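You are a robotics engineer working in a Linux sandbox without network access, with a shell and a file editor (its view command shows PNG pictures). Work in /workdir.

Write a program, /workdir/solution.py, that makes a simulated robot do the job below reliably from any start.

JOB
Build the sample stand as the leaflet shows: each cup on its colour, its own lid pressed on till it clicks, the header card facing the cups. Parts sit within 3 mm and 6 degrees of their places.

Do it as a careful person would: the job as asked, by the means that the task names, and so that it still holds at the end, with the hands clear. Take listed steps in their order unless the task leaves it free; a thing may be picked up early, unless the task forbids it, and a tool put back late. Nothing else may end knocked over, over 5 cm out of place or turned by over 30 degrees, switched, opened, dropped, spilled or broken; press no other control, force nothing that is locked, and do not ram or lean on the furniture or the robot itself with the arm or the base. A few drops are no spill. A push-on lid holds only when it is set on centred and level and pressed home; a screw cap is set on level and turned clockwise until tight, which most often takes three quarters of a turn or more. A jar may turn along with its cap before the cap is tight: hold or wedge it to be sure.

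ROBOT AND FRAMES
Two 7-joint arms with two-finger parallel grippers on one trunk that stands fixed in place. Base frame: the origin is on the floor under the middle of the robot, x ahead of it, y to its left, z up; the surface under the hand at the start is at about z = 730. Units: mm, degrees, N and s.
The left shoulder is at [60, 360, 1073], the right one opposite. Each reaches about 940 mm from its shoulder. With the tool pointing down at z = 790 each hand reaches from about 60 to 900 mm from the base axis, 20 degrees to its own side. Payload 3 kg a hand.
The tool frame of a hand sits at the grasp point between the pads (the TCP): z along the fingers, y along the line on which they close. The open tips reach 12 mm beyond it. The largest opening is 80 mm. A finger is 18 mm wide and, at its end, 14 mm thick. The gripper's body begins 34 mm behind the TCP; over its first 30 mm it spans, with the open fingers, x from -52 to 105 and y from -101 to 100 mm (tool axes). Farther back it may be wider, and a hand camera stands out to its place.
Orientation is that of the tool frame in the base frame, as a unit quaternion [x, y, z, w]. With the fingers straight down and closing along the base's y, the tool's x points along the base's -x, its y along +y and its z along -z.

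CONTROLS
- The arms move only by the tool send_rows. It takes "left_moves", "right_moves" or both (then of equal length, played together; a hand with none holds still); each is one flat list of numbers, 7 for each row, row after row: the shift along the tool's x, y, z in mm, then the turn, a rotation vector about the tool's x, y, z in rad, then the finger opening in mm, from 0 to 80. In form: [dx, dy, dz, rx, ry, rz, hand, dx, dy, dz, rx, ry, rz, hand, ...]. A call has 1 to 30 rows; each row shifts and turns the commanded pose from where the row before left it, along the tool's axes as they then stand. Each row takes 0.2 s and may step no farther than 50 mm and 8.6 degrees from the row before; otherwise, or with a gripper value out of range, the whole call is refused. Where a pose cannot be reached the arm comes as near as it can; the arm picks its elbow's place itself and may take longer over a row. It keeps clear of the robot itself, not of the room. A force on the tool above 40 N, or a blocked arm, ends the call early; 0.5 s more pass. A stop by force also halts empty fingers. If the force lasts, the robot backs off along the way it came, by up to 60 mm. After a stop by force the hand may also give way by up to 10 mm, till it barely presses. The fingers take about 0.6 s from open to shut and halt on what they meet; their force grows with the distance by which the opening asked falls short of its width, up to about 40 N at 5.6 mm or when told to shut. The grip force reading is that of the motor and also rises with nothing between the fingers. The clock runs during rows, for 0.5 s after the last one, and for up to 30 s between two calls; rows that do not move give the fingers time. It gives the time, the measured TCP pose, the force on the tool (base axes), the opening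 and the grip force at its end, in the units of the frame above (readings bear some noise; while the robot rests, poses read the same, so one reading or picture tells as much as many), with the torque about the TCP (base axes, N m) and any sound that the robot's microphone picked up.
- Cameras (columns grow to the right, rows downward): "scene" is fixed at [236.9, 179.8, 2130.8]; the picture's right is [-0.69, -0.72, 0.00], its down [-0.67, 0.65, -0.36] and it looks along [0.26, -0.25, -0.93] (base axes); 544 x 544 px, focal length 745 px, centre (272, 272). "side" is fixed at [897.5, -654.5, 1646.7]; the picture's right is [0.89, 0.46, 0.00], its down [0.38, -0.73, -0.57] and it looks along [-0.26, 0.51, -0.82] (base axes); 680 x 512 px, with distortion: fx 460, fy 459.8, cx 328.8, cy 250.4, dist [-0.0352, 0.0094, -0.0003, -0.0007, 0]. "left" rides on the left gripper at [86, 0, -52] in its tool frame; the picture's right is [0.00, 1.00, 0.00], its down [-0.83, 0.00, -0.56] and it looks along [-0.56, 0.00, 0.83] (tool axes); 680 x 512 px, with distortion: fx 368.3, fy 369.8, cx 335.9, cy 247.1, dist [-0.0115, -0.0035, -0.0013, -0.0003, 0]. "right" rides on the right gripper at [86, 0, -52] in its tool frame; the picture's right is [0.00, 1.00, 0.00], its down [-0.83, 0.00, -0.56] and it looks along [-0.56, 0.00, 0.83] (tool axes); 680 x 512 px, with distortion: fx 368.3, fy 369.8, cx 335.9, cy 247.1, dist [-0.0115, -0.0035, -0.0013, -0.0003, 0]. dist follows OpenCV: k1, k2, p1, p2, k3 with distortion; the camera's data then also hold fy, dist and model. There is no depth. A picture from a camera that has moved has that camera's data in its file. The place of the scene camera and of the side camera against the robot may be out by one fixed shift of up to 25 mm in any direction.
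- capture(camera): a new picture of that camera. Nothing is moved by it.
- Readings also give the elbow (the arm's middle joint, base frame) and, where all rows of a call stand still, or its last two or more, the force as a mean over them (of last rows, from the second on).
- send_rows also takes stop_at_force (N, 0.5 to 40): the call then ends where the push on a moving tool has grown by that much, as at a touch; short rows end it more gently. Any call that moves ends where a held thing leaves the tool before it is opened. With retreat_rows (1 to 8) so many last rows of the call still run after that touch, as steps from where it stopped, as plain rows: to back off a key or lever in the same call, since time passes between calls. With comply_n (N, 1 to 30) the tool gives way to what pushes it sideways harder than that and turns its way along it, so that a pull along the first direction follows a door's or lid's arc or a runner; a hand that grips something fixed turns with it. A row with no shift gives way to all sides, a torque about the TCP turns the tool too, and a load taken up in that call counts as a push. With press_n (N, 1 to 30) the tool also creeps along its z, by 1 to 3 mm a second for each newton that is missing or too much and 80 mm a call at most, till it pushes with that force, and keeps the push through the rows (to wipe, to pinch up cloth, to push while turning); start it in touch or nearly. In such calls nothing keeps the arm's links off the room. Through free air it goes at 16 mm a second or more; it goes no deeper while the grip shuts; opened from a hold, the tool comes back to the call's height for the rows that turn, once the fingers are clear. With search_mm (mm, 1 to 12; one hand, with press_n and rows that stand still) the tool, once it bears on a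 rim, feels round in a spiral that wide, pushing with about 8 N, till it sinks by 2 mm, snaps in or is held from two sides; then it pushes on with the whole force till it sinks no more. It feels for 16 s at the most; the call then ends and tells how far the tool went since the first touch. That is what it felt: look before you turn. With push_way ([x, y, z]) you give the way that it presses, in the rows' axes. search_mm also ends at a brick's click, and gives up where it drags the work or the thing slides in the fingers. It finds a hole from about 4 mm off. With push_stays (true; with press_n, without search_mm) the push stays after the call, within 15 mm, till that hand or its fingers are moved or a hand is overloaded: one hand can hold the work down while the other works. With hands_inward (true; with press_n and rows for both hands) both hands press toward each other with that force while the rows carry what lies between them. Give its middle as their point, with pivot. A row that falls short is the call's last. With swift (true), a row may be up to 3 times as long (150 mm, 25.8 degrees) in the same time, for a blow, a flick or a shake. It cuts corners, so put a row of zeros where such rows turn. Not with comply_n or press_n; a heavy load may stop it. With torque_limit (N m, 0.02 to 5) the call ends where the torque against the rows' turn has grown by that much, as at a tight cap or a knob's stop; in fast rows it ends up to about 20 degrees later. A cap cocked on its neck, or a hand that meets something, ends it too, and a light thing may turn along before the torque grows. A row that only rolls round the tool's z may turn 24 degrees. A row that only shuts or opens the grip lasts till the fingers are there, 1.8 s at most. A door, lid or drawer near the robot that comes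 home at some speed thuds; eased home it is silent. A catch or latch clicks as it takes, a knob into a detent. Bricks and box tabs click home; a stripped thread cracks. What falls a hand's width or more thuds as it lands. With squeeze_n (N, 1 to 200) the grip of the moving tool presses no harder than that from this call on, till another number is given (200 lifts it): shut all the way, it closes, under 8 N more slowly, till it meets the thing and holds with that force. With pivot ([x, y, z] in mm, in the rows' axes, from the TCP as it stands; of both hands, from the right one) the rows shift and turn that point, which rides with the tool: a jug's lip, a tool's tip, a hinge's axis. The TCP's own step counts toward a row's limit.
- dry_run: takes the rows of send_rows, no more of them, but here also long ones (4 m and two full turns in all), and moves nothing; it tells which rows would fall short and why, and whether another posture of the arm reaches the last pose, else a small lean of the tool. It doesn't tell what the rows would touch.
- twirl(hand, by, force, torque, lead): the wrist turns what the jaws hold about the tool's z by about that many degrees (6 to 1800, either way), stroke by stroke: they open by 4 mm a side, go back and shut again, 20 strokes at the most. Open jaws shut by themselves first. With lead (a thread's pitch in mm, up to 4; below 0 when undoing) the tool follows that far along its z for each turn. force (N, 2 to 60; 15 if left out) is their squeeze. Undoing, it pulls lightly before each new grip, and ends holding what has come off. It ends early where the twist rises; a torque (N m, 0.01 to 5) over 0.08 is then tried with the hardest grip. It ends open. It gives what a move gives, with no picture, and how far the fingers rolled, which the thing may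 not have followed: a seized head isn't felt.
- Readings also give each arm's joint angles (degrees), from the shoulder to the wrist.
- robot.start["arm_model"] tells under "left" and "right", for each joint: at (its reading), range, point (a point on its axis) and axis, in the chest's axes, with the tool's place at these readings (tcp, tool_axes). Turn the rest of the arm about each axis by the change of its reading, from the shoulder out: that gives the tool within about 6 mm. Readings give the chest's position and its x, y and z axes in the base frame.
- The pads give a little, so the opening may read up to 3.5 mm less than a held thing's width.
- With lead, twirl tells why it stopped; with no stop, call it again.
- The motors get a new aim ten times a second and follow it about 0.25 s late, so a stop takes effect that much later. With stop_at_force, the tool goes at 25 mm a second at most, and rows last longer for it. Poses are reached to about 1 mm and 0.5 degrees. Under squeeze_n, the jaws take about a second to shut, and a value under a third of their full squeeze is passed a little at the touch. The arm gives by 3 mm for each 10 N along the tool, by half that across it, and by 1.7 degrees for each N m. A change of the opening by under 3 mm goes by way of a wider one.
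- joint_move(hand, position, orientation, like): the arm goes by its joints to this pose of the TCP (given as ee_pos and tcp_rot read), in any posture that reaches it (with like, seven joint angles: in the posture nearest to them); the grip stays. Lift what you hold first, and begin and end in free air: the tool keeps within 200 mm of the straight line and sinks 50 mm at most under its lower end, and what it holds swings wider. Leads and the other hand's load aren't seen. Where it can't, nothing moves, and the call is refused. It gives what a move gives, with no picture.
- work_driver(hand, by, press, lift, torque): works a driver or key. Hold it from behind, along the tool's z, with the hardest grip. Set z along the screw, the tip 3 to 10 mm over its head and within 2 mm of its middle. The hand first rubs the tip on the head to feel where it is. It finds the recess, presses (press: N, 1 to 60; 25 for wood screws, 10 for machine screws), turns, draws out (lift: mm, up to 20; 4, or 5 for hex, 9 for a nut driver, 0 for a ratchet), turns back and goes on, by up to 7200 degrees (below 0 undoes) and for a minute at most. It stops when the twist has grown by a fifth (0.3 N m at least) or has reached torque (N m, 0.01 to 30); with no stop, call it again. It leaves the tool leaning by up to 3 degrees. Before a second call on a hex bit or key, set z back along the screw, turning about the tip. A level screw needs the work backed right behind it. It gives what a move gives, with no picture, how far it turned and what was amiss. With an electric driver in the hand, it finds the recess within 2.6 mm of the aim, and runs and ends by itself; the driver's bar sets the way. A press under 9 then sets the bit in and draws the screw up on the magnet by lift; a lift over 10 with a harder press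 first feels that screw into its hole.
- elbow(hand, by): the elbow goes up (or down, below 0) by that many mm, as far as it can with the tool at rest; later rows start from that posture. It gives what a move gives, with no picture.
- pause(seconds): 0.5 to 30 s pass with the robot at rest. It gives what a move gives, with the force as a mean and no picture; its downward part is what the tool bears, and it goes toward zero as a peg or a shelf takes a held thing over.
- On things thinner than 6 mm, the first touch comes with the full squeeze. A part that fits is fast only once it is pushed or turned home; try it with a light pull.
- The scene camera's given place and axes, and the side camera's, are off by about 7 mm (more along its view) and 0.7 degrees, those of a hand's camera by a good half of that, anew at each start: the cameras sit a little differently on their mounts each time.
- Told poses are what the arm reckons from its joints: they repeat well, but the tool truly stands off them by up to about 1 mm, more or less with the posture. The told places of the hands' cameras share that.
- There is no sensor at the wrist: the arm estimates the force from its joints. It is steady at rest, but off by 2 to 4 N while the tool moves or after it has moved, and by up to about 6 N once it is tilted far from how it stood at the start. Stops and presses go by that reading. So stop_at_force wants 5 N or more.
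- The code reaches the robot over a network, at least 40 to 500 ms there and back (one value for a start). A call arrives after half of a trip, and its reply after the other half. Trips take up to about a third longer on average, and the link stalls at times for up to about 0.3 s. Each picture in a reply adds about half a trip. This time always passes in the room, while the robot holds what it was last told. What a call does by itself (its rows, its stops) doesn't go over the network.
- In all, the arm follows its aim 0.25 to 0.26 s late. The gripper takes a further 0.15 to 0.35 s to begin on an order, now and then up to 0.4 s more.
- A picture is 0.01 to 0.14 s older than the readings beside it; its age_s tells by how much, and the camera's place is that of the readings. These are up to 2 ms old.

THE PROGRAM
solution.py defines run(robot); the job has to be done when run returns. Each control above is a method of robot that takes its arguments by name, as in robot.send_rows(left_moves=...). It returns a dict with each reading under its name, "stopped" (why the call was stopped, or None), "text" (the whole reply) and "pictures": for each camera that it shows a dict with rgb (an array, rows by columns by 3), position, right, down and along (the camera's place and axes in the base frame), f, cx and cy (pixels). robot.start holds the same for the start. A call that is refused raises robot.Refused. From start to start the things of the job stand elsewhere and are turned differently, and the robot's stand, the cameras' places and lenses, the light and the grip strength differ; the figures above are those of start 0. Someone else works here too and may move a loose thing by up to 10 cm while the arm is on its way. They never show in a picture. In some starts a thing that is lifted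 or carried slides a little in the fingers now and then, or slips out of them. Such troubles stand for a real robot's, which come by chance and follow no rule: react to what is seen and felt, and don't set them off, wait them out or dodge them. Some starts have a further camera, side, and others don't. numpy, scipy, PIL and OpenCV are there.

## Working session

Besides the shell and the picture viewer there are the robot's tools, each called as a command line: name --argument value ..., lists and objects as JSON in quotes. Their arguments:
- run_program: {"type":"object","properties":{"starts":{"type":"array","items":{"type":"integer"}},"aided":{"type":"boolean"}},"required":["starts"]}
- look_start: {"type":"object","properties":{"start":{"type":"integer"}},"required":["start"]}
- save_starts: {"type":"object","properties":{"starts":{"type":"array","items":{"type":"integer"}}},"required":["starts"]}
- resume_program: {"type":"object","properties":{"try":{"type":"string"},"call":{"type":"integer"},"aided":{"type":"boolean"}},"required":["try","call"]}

Start 0 reads:
time_s: 0.0
left_ee_pos: [483.1, 48.7, 1026.7]
left_tcp_rot: [-0.002, 1.0, 0.0, 0.0]
left_ft_force: [0.0, 0.0, 0.0]
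left_ft_torque: [0.0, 0.0, 0.0]
left_width: 80.0
left_finger_force: 0.0
left_joint angles: [31.4, -1.0, 5.0, 126.6, 0.1, 54.3, 36.4]
left_elbow: [122.1, 314.1, 1389.9]
right_ee_pos: [509.9, -464.2, 1008.2]
right_tcp_rot: [-0.001, 1.0, 0.0, 0.0]
right_ft_force: [0.0, 0.0, 0.0]
right_ft_torque: [0.0, 0.0, 0.0]
right_width: 80.0
right_finger_force: 0.0
right_joint angles: [-13.3, -10.0, 0.3, 140.0, 0.0, 50.0, -13.1]
right_elbow: [85.8, -366.0, 1398.8]
chest position: [-0.0, -0.1, 1073.0]
chest axes: [[1.0, 0.0004, 0.0], [-0.0004, 1.0, 0.0], [0.0, 0.0, 1.0]]
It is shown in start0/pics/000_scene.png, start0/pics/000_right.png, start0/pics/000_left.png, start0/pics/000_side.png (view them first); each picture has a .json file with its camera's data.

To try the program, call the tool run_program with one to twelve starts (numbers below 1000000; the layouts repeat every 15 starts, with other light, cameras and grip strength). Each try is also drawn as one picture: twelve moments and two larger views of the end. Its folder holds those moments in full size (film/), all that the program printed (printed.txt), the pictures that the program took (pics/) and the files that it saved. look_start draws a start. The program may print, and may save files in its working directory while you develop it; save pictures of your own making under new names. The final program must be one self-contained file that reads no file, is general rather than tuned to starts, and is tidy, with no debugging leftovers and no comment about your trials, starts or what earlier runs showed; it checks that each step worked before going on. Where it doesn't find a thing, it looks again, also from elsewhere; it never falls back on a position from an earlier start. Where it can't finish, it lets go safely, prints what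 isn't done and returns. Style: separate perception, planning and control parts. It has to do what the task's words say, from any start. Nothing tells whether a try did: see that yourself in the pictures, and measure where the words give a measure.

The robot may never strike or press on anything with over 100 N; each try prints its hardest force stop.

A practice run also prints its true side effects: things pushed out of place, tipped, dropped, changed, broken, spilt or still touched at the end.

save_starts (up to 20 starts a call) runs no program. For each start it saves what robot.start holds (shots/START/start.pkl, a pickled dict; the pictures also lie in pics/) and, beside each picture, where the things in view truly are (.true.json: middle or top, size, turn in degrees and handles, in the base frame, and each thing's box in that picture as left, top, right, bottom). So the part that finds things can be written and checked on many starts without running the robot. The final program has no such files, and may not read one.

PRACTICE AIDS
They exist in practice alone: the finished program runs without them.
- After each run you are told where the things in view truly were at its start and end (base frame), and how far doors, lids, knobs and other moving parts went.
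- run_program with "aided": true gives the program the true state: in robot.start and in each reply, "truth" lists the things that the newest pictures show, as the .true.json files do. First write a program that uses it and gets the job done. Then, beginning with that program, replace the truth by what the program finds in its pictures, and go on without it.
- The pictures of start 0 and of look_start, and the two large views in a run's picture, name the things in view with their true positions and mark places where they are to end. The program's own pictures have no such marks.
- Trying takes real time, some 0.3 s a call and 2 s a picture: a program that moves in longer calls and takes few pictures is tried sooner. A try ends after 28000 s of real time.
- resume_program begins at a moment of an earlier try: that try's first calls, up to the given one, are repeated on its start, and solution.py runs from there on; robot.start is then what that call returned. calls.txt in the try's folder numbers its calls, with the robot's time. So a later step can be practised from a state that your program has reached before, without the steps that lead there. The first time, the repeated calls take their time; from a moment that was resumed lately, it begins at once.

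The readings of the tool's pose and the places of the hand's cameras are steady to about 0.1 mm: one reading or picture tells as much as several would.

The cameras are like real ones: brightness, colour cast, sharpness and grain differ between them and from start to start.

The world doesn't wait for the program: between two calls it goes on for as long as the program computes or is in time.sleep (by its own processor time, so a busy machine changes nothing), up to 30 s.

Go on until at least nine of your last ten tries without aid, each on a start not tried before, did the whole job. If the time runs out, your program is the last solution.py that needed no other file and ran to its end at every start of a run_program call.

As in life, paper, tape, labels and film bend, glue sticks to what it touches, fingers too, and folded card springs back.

```bash
cd /workdir; ls -laR . | head -50; cat start0/pics/*.json; nproc; python3 -V
```

```text
.:
total 16
drwxr-xr-x  4 agent agent 4096 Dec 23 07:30 .
drwxr-xr-x 22 root  root  4096 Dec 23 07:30 ..
drwxr-xr-x  2 agent agent 4096 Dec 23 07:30 pics
drwxr-xr-x  3 agent agent 4096 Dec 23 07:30 start0

./pics:
total 8
drwxr-xr-x 2 agent agent 4096 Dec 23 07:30 .
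drwxr-xr-x 4 agent agent 4096 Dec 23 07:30 ..

./start0:
total 12
drwxr-xr-x 3 agent agent 4096 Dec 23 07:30 .
drwxr-xr-x 4 agent agent 4096 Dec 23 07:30 ..
drwxr-xr-x 2 agent agent 4096 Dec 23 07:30 pics

./start0/pics:
total 1896
drwxr-xr-x 2 agent agent   4096 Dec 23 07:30 .
drwxr-xr-x 3 agent agent   4096 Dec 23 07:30 ..
-rw-r--r-- 1 agent agent    273 Jan  1  1970 000_left.json
-rw-r--r-- 1 agent agent 488764 Jan  1  1970 000_left.png
-rw-r--r-- 1 agent agent    274 Jan  1  1970 000_right.json
-rw-r--r-- 1 agent agent 509199 Jan  1  1970 000_right.png
-rw-r--r-- 1 agent agent    196 Jan  1  1970 000_scene.json
-rw-r--r-- 1 agent agent 461926 Jan  1  1970 000_scene.png
-rw-r--r-- 1 agent agent    275 Jan  1  1970 000_side.json
-rw-r--r-- 1 agent agent 450558 Jan  1  1970 000_side.png
{"position": [396.8, 48.1, 1078.7], "right": [-0.0042, 1.0, 0.0011], "down": [0.8267, 0.0029, 0.5627], "along": [0.5627, 0.0033, -0.8267], "f": 368.3, "cx": 335.9, "cy": 247.1, "fy": 369.8, "dist": [-0.0115, -0.0035, -0.0013, -0.0003, 0], "model": "radial", "age_s": 0.041}{"position": [423.6, -464.3, 1060.6], "right": [-0.002, 1.0, 0.0018], "down": [0.8262, 0.0006, 0.5633], "along": [0.5633, 0.0026, -0.8263], "f": 368.3, "cx": 335.9, "cy": 247.1, "fy": 369.8, "dist": [-0.0115, -0.0035, -0.0013, -0.0003, 0], "model": "radial", "age_s": 0.051}{"position": [236.9, 179.8, 2130.8], "right": [-0.6933, -0.7206, 0.0], "down": [-0.6724, 0.647, -0.3595], "along": [0.2591, -0.2493, -0.9331], "f": 745.0, "cx": 272.0, "cy": 272.0, "age_s": 0.036}{"position": [897.5, -654.5, 1646.7], "right": [0.8899, 0.4562, 0.0], "down": [0.3751, -0.7318, -0.569], "along": [-0.2595, 0.5063, -0.8224], "f": 460.0, "cx": 328.8, "cy": 250.4, "fy": 459.8, "dist": [-0.0352, 0.0094, -0.0003, -0.0007, 0], "model": "radial",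 "age_s": 0.044}2
Python 3.13.15
```

View /workdir/start0/pics/000_scene.png

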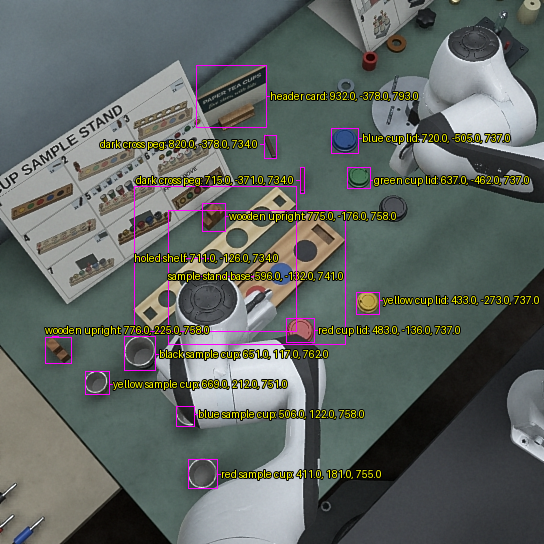

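View /workdir/start0/pics/000_right.png

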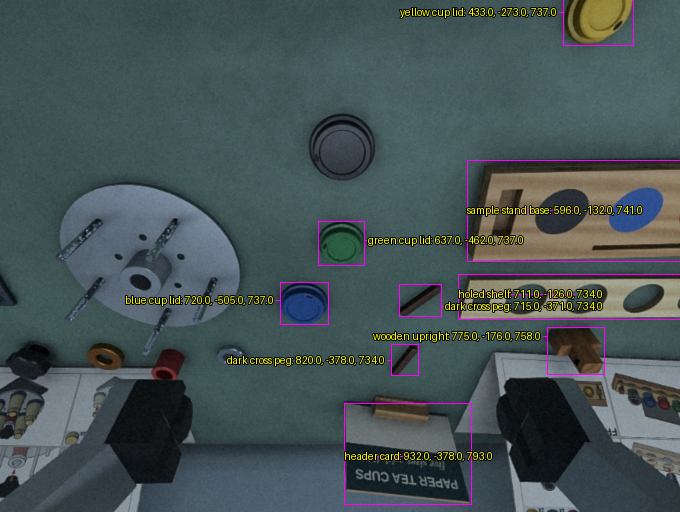

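View /workdir/start0/pics/000_left.png

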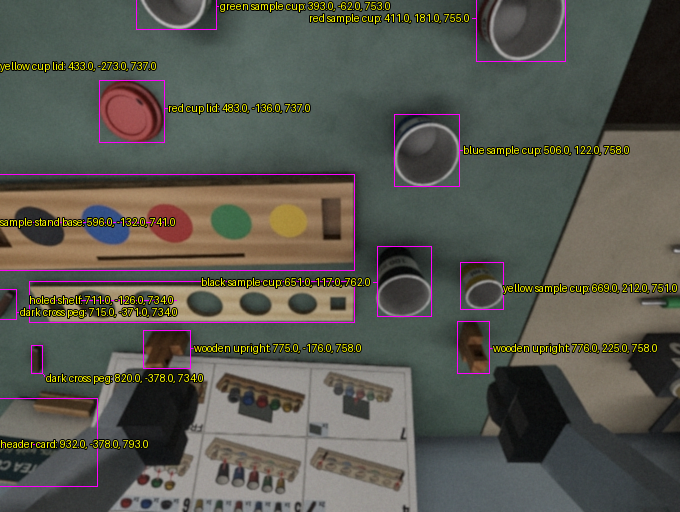

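View /workdir/start0/pics/000_side.png

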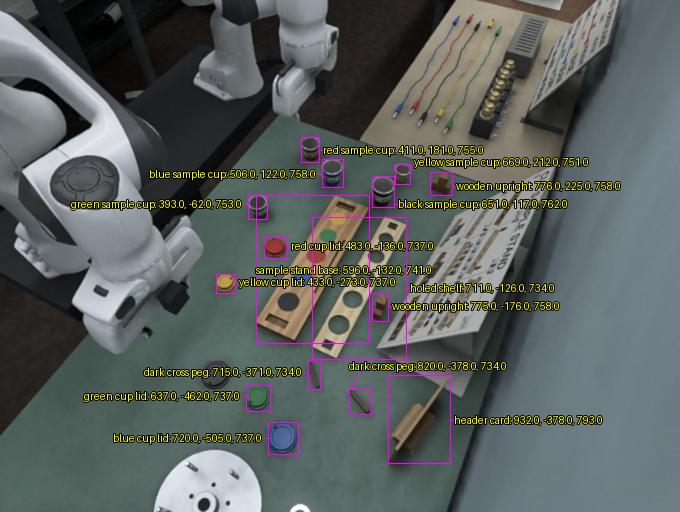

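save_starts --starts '[0,1,2,3,4,5,6,7,8,9,10,11,12,13,14]'

```text
shots/0: start.pkl, pics/000_scene.true.json, pics/000_right.true.json, pics/000_left.true.json, pics/000_side.true.json
shots/1: start.pkl, pics/000_scene.true.json, pics/000_right.true.json, pics/000_left.true.json, pics/000_side.true.json
shots/2: start.pkl, pics/000_scene.true.json, pics/000_right.true.json, pics/000_left.true.json, pics/000_side.true.json
shots/3: start.pkl, pics/000_scene.true.json, pics/000_right.true.json, pics/000_left.true.json, pics/000_side.true.json
shots/4: start.pkl, pics/000_scene.true.json, pics/000_right.true.json, pics/000_left.true.json, pics/000_side.true.json
shots/5: start.pkl, pics/000_scene.true.json, pics/000_right.true.json, pics/000_left.true.json, pics/000_side.true.json
shots/6: start.pkl, pics/000_scene.true.json, pics/000_right.true.json, pics/000_left.true.json, pics/000_side.true.json
shots/7: start.pkl, pics/000_scene.true.json, pics/000_right.true.json, pics/000_left.true.json, pics/000_side.true.json
shots/8: start.pkl, pics/000_scene.true.json, pics/000_right.true.json, pics/000_left.true.json, pics/000_side.true.json
shots/9: start.pkl, pics/000_scene.true.json, pics/000_right.true.json, pics/000_left.true.json, pics/000_side.true.json
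shots/10: start.pkl, pics/000_scene.true.json, pics/000_right.true.json, pics/000_left.true.json, pics/000_side.true.json
shots/11: start.pkl, pics/000_scene.true.json, pics/000_right.true.json, pics/000_left.true.json, pics/000_side.true.json
shots/12: start.pkl, pics/000_scene.true.json, pics/000_right.true.json, pics/000_left.true.json, pics/000_side.true.json
shots/13: start.pkl, pics/000_scene.true.json, pics/000_right.true.json, pics/000_left.true.json, pics/000_side.true.json
shots/14: start.pkl, pics/000_scene.true.json, pics/000_right.true.json, pics/000_left.true.json, pics/000_side.true.json
```

```bash
cd /workdir; ls shots/0 shots/0/pics; cat shots/0/pics/000_scene.true.json; echo; python3 -c "
import pickle
s=pickle.load(open('shots/0/start.pkl','rb'))
for k,v in s.items():
    if k=='pictures':
        for c,p in v.items(): print(c,{a:(b if a!='rgb' else b.shape) for a,b in p.items()})
    else: print(k,repr(v))
"; pip list 2>/dev/null; free -g; which gcc g++ cc
```

```text
shots/0:
pics
start.pkl

shots/0/pics:
000_left.json
000_left.png
000_left.true.json
000_right.json
000_right.png
000_right.true.json
000_scene.json
000_scene.png
000_scene.true.json
000_side.json
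000_side.png
000_side.true.json
{"time_s": 0.0, "things": [{"name": "sample stand base", "centre": [596.0, -132.0, 741.0], "size": [396.0, 94.0, 22.0], "yaw": -89.0, "tilt": 0, "foot_top_z": [730.0, 752.0], "box": [168, 210, 345, 344]}, {"name": "holed shelf", "centre": [711.0, -126.0, 734.0], "size": [390.0, 58.0, 9.0], "yaw": -90.0, "tilt": 0, "foot_top_z": [730.0, 739.0], "box": [134, 186, 296, 331]}, {"name": "wooden upright", "centre": [776.0, 225.0, 758.0], "size": [18.0, 48.0, 55.0], "yaw": -89.0, "tilt": 0, "foot_top_z": [730.0, 785.0], "box": [45, 337, 71, 363]}, {"name": "dark cross peg", "centre": [715.0, -371.0, 734.0], "size": [9.0, 56.0, 9.0], "yaw": 46.0, "tilt": 0, "foot_top_z": [730.0, 739.0], "box": [300, 167, 304, 193]}, {"name": "wooden upright", "centre": [775.0, -176.0, 758.0], "size": [18.0, 48.0, 55.0], "yaw": 3.0, "tilt": 0, "foot_top_z": [730.0, 785.0], "box": [202, 203, 225, 231]}, {"name": "dark cross peg", "centre": [820.0, -378.0, 734.0], "size": [9.0, 56.0, 9.0], "yaw": 66.0, "tilt": 0, "foot_top_z": [730.0, 739.0], "box": [264, 135, 276, 158]}, {"name": "header card", "centre": [932.0, -378.0, 793.0], "size": [160.0, 5.0, 115.0], "yaw": -103.0, "tilt": 0, "foot_top_z": [736.0, 851.0], "box": [196, 65, 266, 127]}, {"name": "yellow sample cup", "centre": [669.0, 212.0, 751.0], "size": [41.0, 41.0, 42.0], "yaw": 154.0, "tilt": 0, "foot_top_z": [730.0, 772.0], "box": [85, 371, 109, 394]}, {"name": "green sample cup", "centre": [393.0, -62.0, 753.0], "size": [46.0, 46.0, 47.0], "yaw": 42.0, "tilt": 0, "foot_top_z": [730.0, 777.0]}, {"name": "red sample cup", "centre": [411.0, 181.0, 755.0], "size": [50.0, 50.0, 50.0], "yaw": 42.0, "tilt": 0, "foot_top_z": [730.0, 780.0], "box": [188, 459, 217, 488]}, {"name": "blue sample cup", "centre": [506.0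, 122.0, 758.0], "size": [53.0, 53.0, 56.0], "yaw": 125.0, "tilt": 0, "foot_top_z": [730.0, 786.0], "box": [176, 406, 194, 426]}, {"name": "black sample cup", "centre": [651.0, 117.0, 762.0], "size": [56.0, 56.0, 64.0], "yaw": -179.0, "tilt": 0, "foot_top_z": [730.0, 794.0], "box": [124, 336, 155, 370]}, {"name": "yellow cup lid", "centre": [433.0, -273.0, 737.0], "size": [45.0, 45.0, 14.0], "yaw": 142.0, "tilt": 0, "foot_top_z": [730.0, 744.0], "box": [356, 292, 379, 314]}, {"name": "green cup lid", "centre": [637.0, -462.0, 737.0], "size": [49.0, 49.0, 14.0], "yaw": -15.0, "tilt": 0, "foot_top_z": [730.0, 744.0], "box": [347, 167, 370, 188]}, {"name": "red cup lid", "centre": [483.0, -136.0, 737.0], "size": [54.0, 54.0, 14.0], "yaw": -143.0, "tilt": 0, "foot_top_z": [730.0, 744.0], "box": [286, 318, 314, 342]}, {"name": "blue cup lid", "centre": [720.0, -505.0, 737.0], "size": [57.0, 57.0, 14.0], "yaw": -113.0, "tilt": 0, "foot_top_z": [730.0, 744.0], "box": [331, 128, 358, 153]}]}
stopped None
text 'time_s: 0.0\nleft_ee_pos: [483.1, 48.7, 1026.7]\nleft_tcp_rot: [-0.002, 1.0, 0.0, 0.0]\nleft_ft_force: [0.0, 0.0, 0.0]\nleft_ft_torque: [0.0, 0.0, 0.0]\nleft_width: 80.0\nleft_finger_force: 0.0\nleft_joint angles: [31.4, -1.0, 5.0, 126.6, 0.1, 54.3, 36.4]\nleft_elbow: [122.1, 314.1, 1389.9]\nright_ee_pos: [509.9, -464.2, 1008.2]\nright_tcp_rot: [-0.001, 1.0, 0.0, 0.0]\nright_ft_force: [0.0, 0.0, 0.0]\nright_ft_torque: [0.0, 0.0, 0.0]\nright_width: 80.0\nright_finger_force: 0.0\nright_joint angles: [-13.3, -10.0, 0.3, 140.0, 0.0, 50.0, -13.1]\nright_elbow: [85.8, -366.0, 1398.8]\nchest position: [-0.0, -0.1, 1073.0]\nchest axes: [[1.0, 0.0004, 0.0], [-0.0004, 1.0, 0.0], [0.0, 0.0, 1.0]]'
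time_s 0.0
left_ee_pos [483.1, 48.7, 1026.7]
left_tcp_rot [-0.002, 1.0, 0.0, 0.0]
left_ft_force [0.0, 0.0, 0.0]
left_ft_torque [0.0, 0.0, 0.0]
left_width 80.0
left_finger_force 0.0
left_joint angles [31.4, -1.0, 5.0, 126.6, 0.1, 54.3, 36.4]
left_elbow [122.1, 314.1, 1389.9]
right_ee_pos [509.9, -464.2, 1008.2]
right_tcp_rot [-0.001, 1.0, 0.0, 0.0]
right_ft_force [0.0, 0.0, 0.0]
right_ft_torque [0.0, 0.0, 0.0]
right_width 80.0
right_finger_force 0.0
right_joint angles [-13.3, -10.0, 0.3, 140.0, 0.0, 50.0, -13.1]
right_elbow [85.8, -366.0, 1398.8]
chest position [-0.0, -0.1, 1073.0]
chest axes [[1.0, 0.0004, 0.0], [-0.0004, 1.0, 0.0], [0.0, 0.0, 1.0]]
scene {'position': array([ 236.9,  179.8, 2130.8]), 'right': array([-0.6933, -0.7206,  0.    ]), 'down': array([-0.6724,  0.647 , -0.3595]), 'along': array([ 0.2591, -0.2493, -0.9331]), 'f': 745.0, 'cx': 272.0, 'cy': 272.0, 'age_s': 0.036, 'rgb': (544, 544, 3)}
right {'position': array([ 423.6, -464.3, 1060.6]), 'right': array([-0.002 ,  1.    ,  0.0018]), 'down': array([8.262e-01, 6.000e-04, 5.633e-01]), 'along': array([ 0.5633,  0.0026, -0.8263]), 'f': 368.3, 'cx': 335.9, 'cy': 247.1, 'fy': 369.8, 'dist': array([-0.0115, -0.0035, -0.0013, -0.0003,  0.    ]), 'model': 'radial', 'age_s': 0.051, 'rgb': (512, 680, 3)}
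left {'position': array([ 396.8,   48.1, 1078.7]), 'right': array([-0.0042,  1.    ,  0.0011]), 'down': array([0.8267, 0.0029, 0.5627]), 'along': array([ 0.5627,  0.0033, -0.8267]), 'f': 368.3, 'cx': 335.9, 'cy': 247.1, 'fy': 369.8, 'dist': array([-0.0115, -0.0035, -0.0013, -0.0003,  0.    ]), 'model': 'radial', 'age_s': 0.041, 'rgb': (512, 680, 3)}
side {'position': array([ 897.5, -654.5, 1646.7]), 'right': array([0.8899, 0.4562, 0.    ]), 'down': array([ 0.3751, -0.7318, -0.569 ]), 'along': array([-0.2595,  0.5063, -0.8224]), 'f': 460.0, 'cx': 328.8, 'cy': 250.4, 'fy': 459.8, 'dist': array([-0.0352,  0.0094, -0.0003, -0.0007,  0.    ]), 'model': 'radial', 'age_s': 0.044, 'rgb': (512, 680, 3)}
arm_model {'left': {'at': [31.39, -0.95, 4.96, 126.58, 0.12, 54.35, 36.45], 'range': [[-164.0, 164.0], [-99.0, 99.0], [-164.0, 164.0], [6.0, 174.0], [-164.0, 164.0], [-33.0, 179.0], [-209.0, 119.0]], 'point': [[60.0, 360.0, 0.0], [60.0, 360.0, 0.0], [55.5, 362.7, 316.0], [121.9, 313.8, 317.3], [412.2, 100.6, 160.7], [412.2, 100.6, 160.7], [483.1, 48.4, 53.7]], 'axis': [[0.0, 0.0, -1.0], [0.5209, 0.8536, 0.0], [0.0142, -0.0087, -0.9999], [0.5927, 0.8054, 0.0014], [-0.6551, 0.4811, 0.5826], [0.5917, 0.8062, -0.0003], [-0.0001, 0.0005, 1.0]], 'slides': [False, False, False, False, False, False, False], 'tcp': [483.1, 48.4, -46.3], 'tool_axes': [[-1.0, -0.003, -0.0001], [-0.003, 1.0, -0.0005], [0.0001, -0.0005, -1.0]]}, 'right': {'at': [-13.32, -10.05, 0.26, 139.97, 0.05, 50.04, -13.13], 'range': [[-164.0, 164.0], [-99.0, 99.0], [-164.0, 164.0], [6.0, 174.0], [-164.0, 164.0], [-33.0, 179.0], [-209.0, 119.0]], 'point': [[60.0, -360.0, 0.0], [60.0, -360.0, 0.0], [6.3, -347.3, 311.2], [85.5, -365.7, 325.5], [423.9, -444.3, 142.4], [423.9, -444.3, 142.4], [509.7, -464.3, 35.4]], 'axis': [[0.0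, 0.0, 1.0], [0.2304, 0.9731, 0.0], [-0.1698, 0.0402, 0.9847], [0.2261, 0.9741, -0.0008], [0.7469, -0.1739, -0.6418], [0.2266, 0.974, -0.0002], [0.0005, -0.0003, -1.0]], 'slides': [False, False, False, False, False, False, False], 'tcp': [509.7, -464.3, -64.6], 'tool_axes': [[-1.0, -0.0006, -0.0005], [-0.0006, 1.0, -0.0003], [0.0005, -0.0003, -1.0]]}}
               total        used        free      shared  buff/cache   available
Mem:               3           0           3           0           0           3
Swap:              0           0           0which: no gcc in (/usr/local/sbin:/usr/local/bin:/usr/sbin:/usr/bin:/sbin:/bin)
which: no g++ in (/usr/local/sbin:/usr/local/bin:/usr/sbin:/usr/bin:/sbin:/bin)
which: no cc in (/usr/local/sbin:/usr/local/bin:/usr/sbin:/usr/bin:/sbin:/bin)
```

View /workdir/shots/0/pics/000_scene.png

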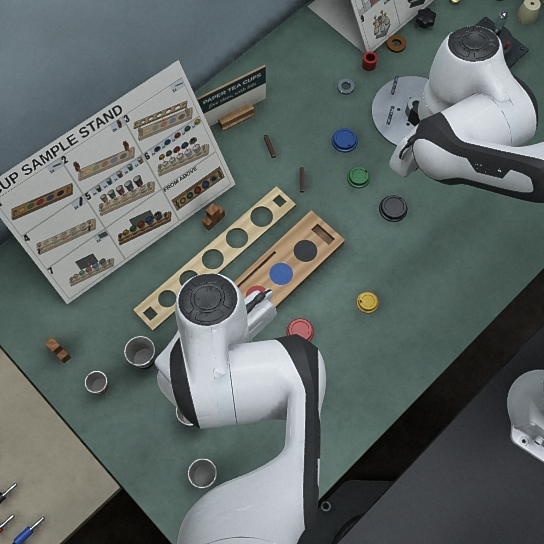

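```bash
cd /workdir; mkdir -p dev; cat > dev/tr.py <<'E'
import json,glob,pickle,numpy as np
def truth(s):
    out={}
    seen=[]
    for f in sorted(glob.glob(f'/workdir/shots/{s}/pics/*.true.json')):
        for t in json.load(open(f))['things']:
            t=dict(t); t.pop('box',None)
            if t not in seen: seen.append(t)
    return seen
if __name__=='__main__':
  for s in range(15):
    st=pickle.load(open(f'/workdir/shots/{s}/start.pkl','rb'))
    print('==',s,st['left_ee_pos'],st['right_ee_pos'],list(st['pictures']), st['pictures']['scene']['position'], st['chest position'])
    for t in sorted(truth(s),key=lambda t:t['name'][::-1]):
        print('  ',t['name'].ljust(20),[int(v) for v in t['centre']],[int(v) for v in t['size']],t['yaw'],t['tilt'], {k:v for k,v in t.items() if k not in('name','centre','size','yaw','tilt','foot_top_z')} or '')
E
python3 dev/tr.py | head -150; python3 -c "
import numpy,scipy,cv2,PIL;print(numpy.__version__,scipy.__version__,cv2.__version__,PIL.__version__)"; python3 -c "import matplotlib" ; python3 -c "import torch"; python3 -c "import sklearn"
```

```text
== 0 [483.1, 48.7, 1026.7] [509.9, -464.2, 1008.2] ['scene', 'right', 'left', 'side'] [ 236.9  179.8 2130.8] [-0.0, -0.1, 1073.0]
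   red cup lid          [483, -136, 737] [54, 54, 14] -143.0 0 
   blue cup lid         [720, -505, 737] [57, 57, 14] -113.0 0 
   green cup lid        [637, -462, 737] [49, 49, 14] -15.0 0 
   yellow cup lid       [433, -273, 737] [45, 45, 14] 142.0 0 
   header card          [932, -378, 793] [160, 5, 115] -103.0 0 
   sample stand base    [596, -132, 741] [396, 94, 22] -89.0 0 
   holed shelf          [711, -126, 734] [390, 58, 9] -90.0 0 
   dark cross peg       [715, -371, 734] [9, 56, 9] 46.0 0 
   dark cross peg       [820, -378, 734] [9, 56, 9] 66.0 0 
   red sample cup       [411, 181, 755] [50, 50, 50] 42.0 0 
   blue sample cup      [506, 122, 758] [53, 53, 56] 125.0 0 
   black sample cup     [651, 117, 762] [56, 56, 64] -179.0 0 
   green sample cup     [393, -62, 753] [46, 46, 47] 42.0 0 
   yellow sample cup    [669, 212, 751] [41, 41, 42] 154.0 0 
   wooden upright       [776, 225, 758] [18, 48, 55] -89.0 0 
   wooden upright       [775, -176, 758] [18, 48, 55] 3.0 0 
== 1 [492.6, 284.8, 1080.1] [579.0, -162.9, 1047.2] ['scene', 'right', 'left', 'side'] [ 349.3 -237.2 1844.4] [0.1, -0.1, 1072.9]
   red cup lid          [481, -199, 737] [54, 54, 14] -158.0 0 
   blue cup lid         [502, -338, 737] [57, 57, 14] 143.0 0 
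   green cup lid        [885, -328, 737] [49, 49, 14] 149.0 0 
   yellow cup lid       [457, 40, 737] [45, 45, 14] 128.0 0 
   header card          [777, -165, 793] [160, 5, 115] -65.0 0 
   sample stand base    [589, 65, 741] [396, 94, 22] -90.0 0 
   holed shelf          [686, 112, 734] [390, 58, 9] -91.0 0 
   dark cross peg       [509, 130, 734] [9, 56, 9] -22.0 0 
   dark cross peg       [699, -128, 734] [9, 56, 9] -42.0 0 
   red sample cup       [853, 389, 755] [50, 50, 50] -37.0 0 
   blue sample cup      [633, 499, 758] [53, 53, 56] -6.0 0 
   black sample cup     [354, 184, 762] [56, 56, 64] -29.0 0 
   green sample cup     [469, 312, 753] [46, 46, 47] -171.0 0 
   yellow sample cup    [609, 385, 751] [41, 41, 42] 52.0 0 
   wooden upright       [752, 366, 758] [18, 48, 55] 84.0 0 
   wooden upright       [761, 246, 758] [18, 48, 55] -129.0 0 
== 2 [563.0, 187.9, 1060.1] [507.7, -248.6, 979.0] ['scene', 'right', 'left', 'side'] [ 391.6  260.  1819.6] [-0.1, -0.0, 1072.8]
   red cup lid          [671, -193, 737] [54, 54, 14] 73.0 0 
   blue cup lid         [363, -53, 737] [57, 57, 14] 76.0 0 
   green cup lid        [602, -290, 737] [49, 49, 14] -21.0 0 
   yellow cup lid       [757, -310, 737] [45, 45, 14] -84.0 0 
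   header card          [816, -211, 793] [160, 5, 115] -101.0 0 
   sample stand base    [589, 65, 741] [396, 94, 22] -90.0 0 
   holed shelf          [697, 74, 734] [390, 58, 9] -93.0 0 
   dark cross peg       [419, 80, 734] [9, 56, 9] -69.0 0 
   dark cross peg       [516, -223, 734] [9, 56, 9] -82.0 0 
   red sample cup       [477, 428, 755] [50, 50, 50] -26.0 0 
   blue sample cup      [659, 347, 758] [53, 53, 56] -58.0 0 
   black sample cup     [853, 412, 762] [56, 56, 64] 28.0 0 
   green sample cup     [679, 475, 753] [46, 46, 47] -168.0 0 
   yellow sample cup    [370, 185, 751] [41, 41, 42] -3.0 0 
   wooden upright       [469, 208, 758] [18, 48, 55] 114.0 0 
   wooden upright       [756, 309, 758] [18, 48, 55] 41.0 0 
== 3 [480.9, 63.0, 1012.7] [554.1, -357.5, 1015.3] ['scene', 'right', 'left', 'side'] [ 719.8 -130.5 1809.8] [-0.1, 0.0, 1072.9]
   red cup lid          [512, -460, 737] [54, 54, 14] 46.0 0 
   blue cup lid         [767, -334, 737] [57, 57, 14] -66.0 0 
   green cup lid        [665, -462, 737] [49, 49, 14] 79.0 0 
   yellow cup lid       [454, -283, 737] [45, 45, 14] 89.0 0 
   header card          [879, -357, 793] [160, 5, 115] -120.0 0 
   sample stand base    [452, -13, 741] [396, 94, 22] 38.0 0 
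   holed shelf          [712, -85, 734] [390, 58, 9] -90.0 0 
   dark cross peg       [650, -223, 734] [9, 56, 9] -164.0 0 
   dark cross peg       [695, -331, 734] [9, 56, 9] 6.0 0 
   red sample cup       [788, 79, 755] [50, 50, 50] -168.0 0 
   blue sample cup      [661, 270, 758] [53, 53, 56] 51.0 0 
   black sample cup     [480, 229, 762] [56, 56, 64] 129.0 0 
   green sample cup     [695, 166, 753] [46, 46, 47] -137.0 0 
   yellow sample cup    [866, 247, 751] [41, 41, 42] 37.0 0 
   wooden upright       [572, 215, 758] [18, 48, 55] 72.0 0 
   wooden upright       [778, 227, 758] [18, 48, 55] -130.0 0 
== 4 [639.7, 196.5, 1042.4] [538.8, -314.3, 1022.8] ['scene', 'right', 'left', 'side'] [ 893.5 -258.7 1717.8] [-0.2, -0.1, 1072.9]
   red cup lid          [618, -302, 737] [54, 54, 14] 36.0 0 
   blue cup lid         [790, -86, 737] [57, 57, 14] -1.0 0 
   green cup lid        [585, -410, 737] [49, 49, 14] -19.0 0 
   yellow cup lid       [519, -290, 737] [45, 45, 14] -89.0 0 
   header card          [834, -326, 793] [160, 5, 115] -99.0 0 
   sample stand base    [554, -31, 741] [396, 94, 22] -77.0 0 
   holed shelf          [694, -24, 734] [390, 58, 9] -89.0 0 
   dark cross peg       [924, -240, 734] [9, 56, 9] -70.0 0 
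   dark cross peg       [915, -295, 734] [9, 56, 9] 114.0 0 
   red sample cup       [773, 330, 755] [50, 50, 50] -23.0 0 
   blue sample cup      [657, 254, 758] [53, 53, 56] -7.0 0 
   black sample cup     [376, 185, 762] [56, 56, 64] -126.0 0 
   green sample cup     [507, 230, 753] [46, 46, 47] 137.0 0 
   yellow sample cup    [659, 331, 751] [41, 41, 42] -125.0 0 
   wooden upright       [775, 190, 758] [18, 48, 55] 165.0 0 
   wooden upright       [769, 56, 758] [18, 48, 55] -55.0 0 
== 5 [611.6, 141.5, 1040.1] [591.3, -338.4, 987.4] ['scene', 'right', 'left', 'side'] [ 865.7  331.3 2091. ] [0.1, 0.1, 1073.0]
   red cup lid          [651, -228, 737] [54, 54, 14] 86.0 0 
   blue cup lid         [748, -305, 737] [57, 57, 14] -146.0 0 
   green cup lid        [466, -320, 737] [49, 49, 14] -105.0 0 
   yellow cup lid       [493, -217, 737] [45, 45, 14] -29.0 0 
   header card          [875, -288, 793] [160, 5, 115] -85.0 0 
   sample stand base    [603, 19, 741] [396, 94, 22] -91.0 0 
   holed shelf          [705, 13, 734] [390, 58, 9] -89.0 0 
   dark cross peg       [794, -192, 734] [9, 56, 9] 18.0 0 
   dark cross peg       [654, -387, 734] [9, 56, 9] 118.0 0 
   red sample cup       [856, 362, 755] [50, 50, 50] -179.0 0 
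   blue sample cup      [666, 352, 758] [53, 53, 56] 110.0 0 
   black sample cup     [504, 162, 762] [56, 56, 64] -11.0 0 
   green sample cup     [480, 307, 753] [46, 46, 47] -15.0 0 
   yellow sample cup    [585, 323, 751] [41, 41, 42] -81.0 0 
   wooden upright       [775, 345, 758] [18, 48, 55] 107.0 0 
   wooden upright       [787, 21, 758] [18, 48, 55] 45.0 0 
== 6 [588.5, 152.0, 1017.0] [555.2, -276.6, 1017.9] ['scene', 'right', 'left', 'side'] [ 698.2  206.  1807.4] [-0.0, -0.0, 1073.0]
   red cup lid          [789, -39, 737] [54, 54, 14] -168.0 0 
   blue cup lid         [533, -310, 737] [57, 57, 14] -109.0 0 
   green cup lid        [633, -306, 737] [49, 49, 14] -91.0 0 
   yellow cup lid       [455, 0, 737] [45, 45, 14] -48.0 0 
   header card          [829, -329, 793] [160, 5, 115] -81.0 0 
   sample stand base    [586, -40, 741] [396, 94, 22] -91.0 0 
   holed shelf          [712, -35, 734] [390, 58, 9] -90.0 0 
   dark cross peg       [928, -304, 734] [9, 56, 9] -31.0 0 
   dark cross peg       [681, -385, 734] [9, 56, 9] 124.0 0 
   red sample cup       [664, 333, 755] [50, 50, 50] -150.0 0 
   blue sample cup      [424, 168, 758] [53, 53, 56] 15.0 0 
   black sample cup     [549, 277, 762] [56, 56, 64] 77.0 0 
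   green sample cup     [643, 223, 753] [46, 46, 47] 88.0 0 
   yellow sample cup    [796, 199, 751] [41, 41, 42] 168.0 0 
   wooden upright       [703, 219, 758] [18, 48, 55] -178.0 0 
   wooden upright       [776, 47, 758] [18, 48, 55] 177.0 0 
== 7 [580.3, 255.7, 988.2] [595.9, -291.0, 1035.9] ['scene', 'right', 'left', 'side'] [ 633.6  203.  1861. ] [-0.2, -0.0, 1073.2]
   red cup lid          [720, -194, 737] [54, 54, 14] -85.0 0 
   blue cup lid         [607, 139, 737] [57, 57, 14] -66.0 0 
   green cup lid        [372, -133, 737] [49, 49, 14] 19.0 0 
   yellow cup lid       [432, -366, 737] [45, 45, 14] -44.0 0 
   header card          [833, -168, 793] [160, 5, 115] -80.0 0 
   sample stand base    [493, 10, 741] [396, 94, 22] 94.0 0 
   holed shelf          [712, 65, 734] [390, 58, 9] -90.0 0 
   dark cross peg       [912, -151, 734] [9, 56, 9] 39.0 0 
   dark cross peg       [659, -83, 734] [9, 56, 9] -2.0 0 
   red sample cup       [777, 394, 755] [50, 50, 50] 33.0 0 
   blue sample cup      [394, 431, 758] [53, 53, 56] -97.0 0 
   black sample cup     [628, 380, 762] [56, 56, 64] 109.0 0 
   green sample cup     [474, 335, 753] [46, 46, 47] 88.0 0 
   yellow sample cup    [789, 297, 751] [41, 41, 42] -36.0 0 
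   wooden upright       [785, 123, 758] [18, 48, 55] -97.0 0 
   wooden upright       [681, 302, 758] [18, 48, 55] 116.0 0 
== 8 [487.9, 206.4, 997.8] [539.8, -301.5, 1007.6] ['scene', 'right', 'left', 'side'] [ 478.4   36.2 1842.1] [0.2, 0.1, 1073.0]
   red cup lid          [428, -196, 737] [54, 54, 14] -117.0 0 
   blue cup lid         [630, -346, 737] [57, 57, 14] 89.0 0 
   green cup lid        [747, -324, 737] [49, 49, 14] 67.0 0 
   yellow cup lid       [459, -282, 737] [45, 45, 14] -125.0 0 
   header card          [881, -260, 793] [160, 5, 115] -85.0 0 
   sample stand base    [589, 15, 741] [396, 94, 22] -90.0 0 
   holed shelf          [703, -22, 734] [390, 58, 9] -90.0 0 
   dark cross peg       [782, 91, 734] [9, 56, 9] -96.0 0 
   dark cross peg       [778, -195, 734] [9, 56, 9] 178.0 0 
   red sample cup       [863, 345, 755] [50, 50, 50] -24.0 0 
   blue sample cup      [462, 263, 758] [53, 53, 56] -75.0 0 
   black sample cup     [545, 422, 762] [56, 56, 64] -43.0 0 
   green sample cup     [431, -6, 753] [46, 46, 47] 155.0 0 
2.3.5 1.16.1 4.12.0 12.3.0Traceback (most recent call last):
  File "<string>", line 1, in <module>
    import matplotlib
ModuleNotFoundError: No module named 'matplotlib'
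Traceback (most recent call last):
  File "<string>", line 1, in <module>
    import torch
ModuleNotFoundError: No module named 'torch'
Traceback (most recent call last):
  File "<string>", line 1, in <module>
    import sklearn
ModuleNotFoundError: No module named 'sklearn'
```

```bash
cd /workdir; python3 -c "
import cv2,numpy as np
for k in range(2):
    ims=[cv2.imread(f'shots/{s}/pics/000_scene.png') for s in range(1+k*6,7+k*6)]
    cv2.imwrite(f'dev/m{k}.png',np.vstack([np.hstack(ims[:3]),np.hstack(ims[3:])]))
"
```

```text
(no output)
```

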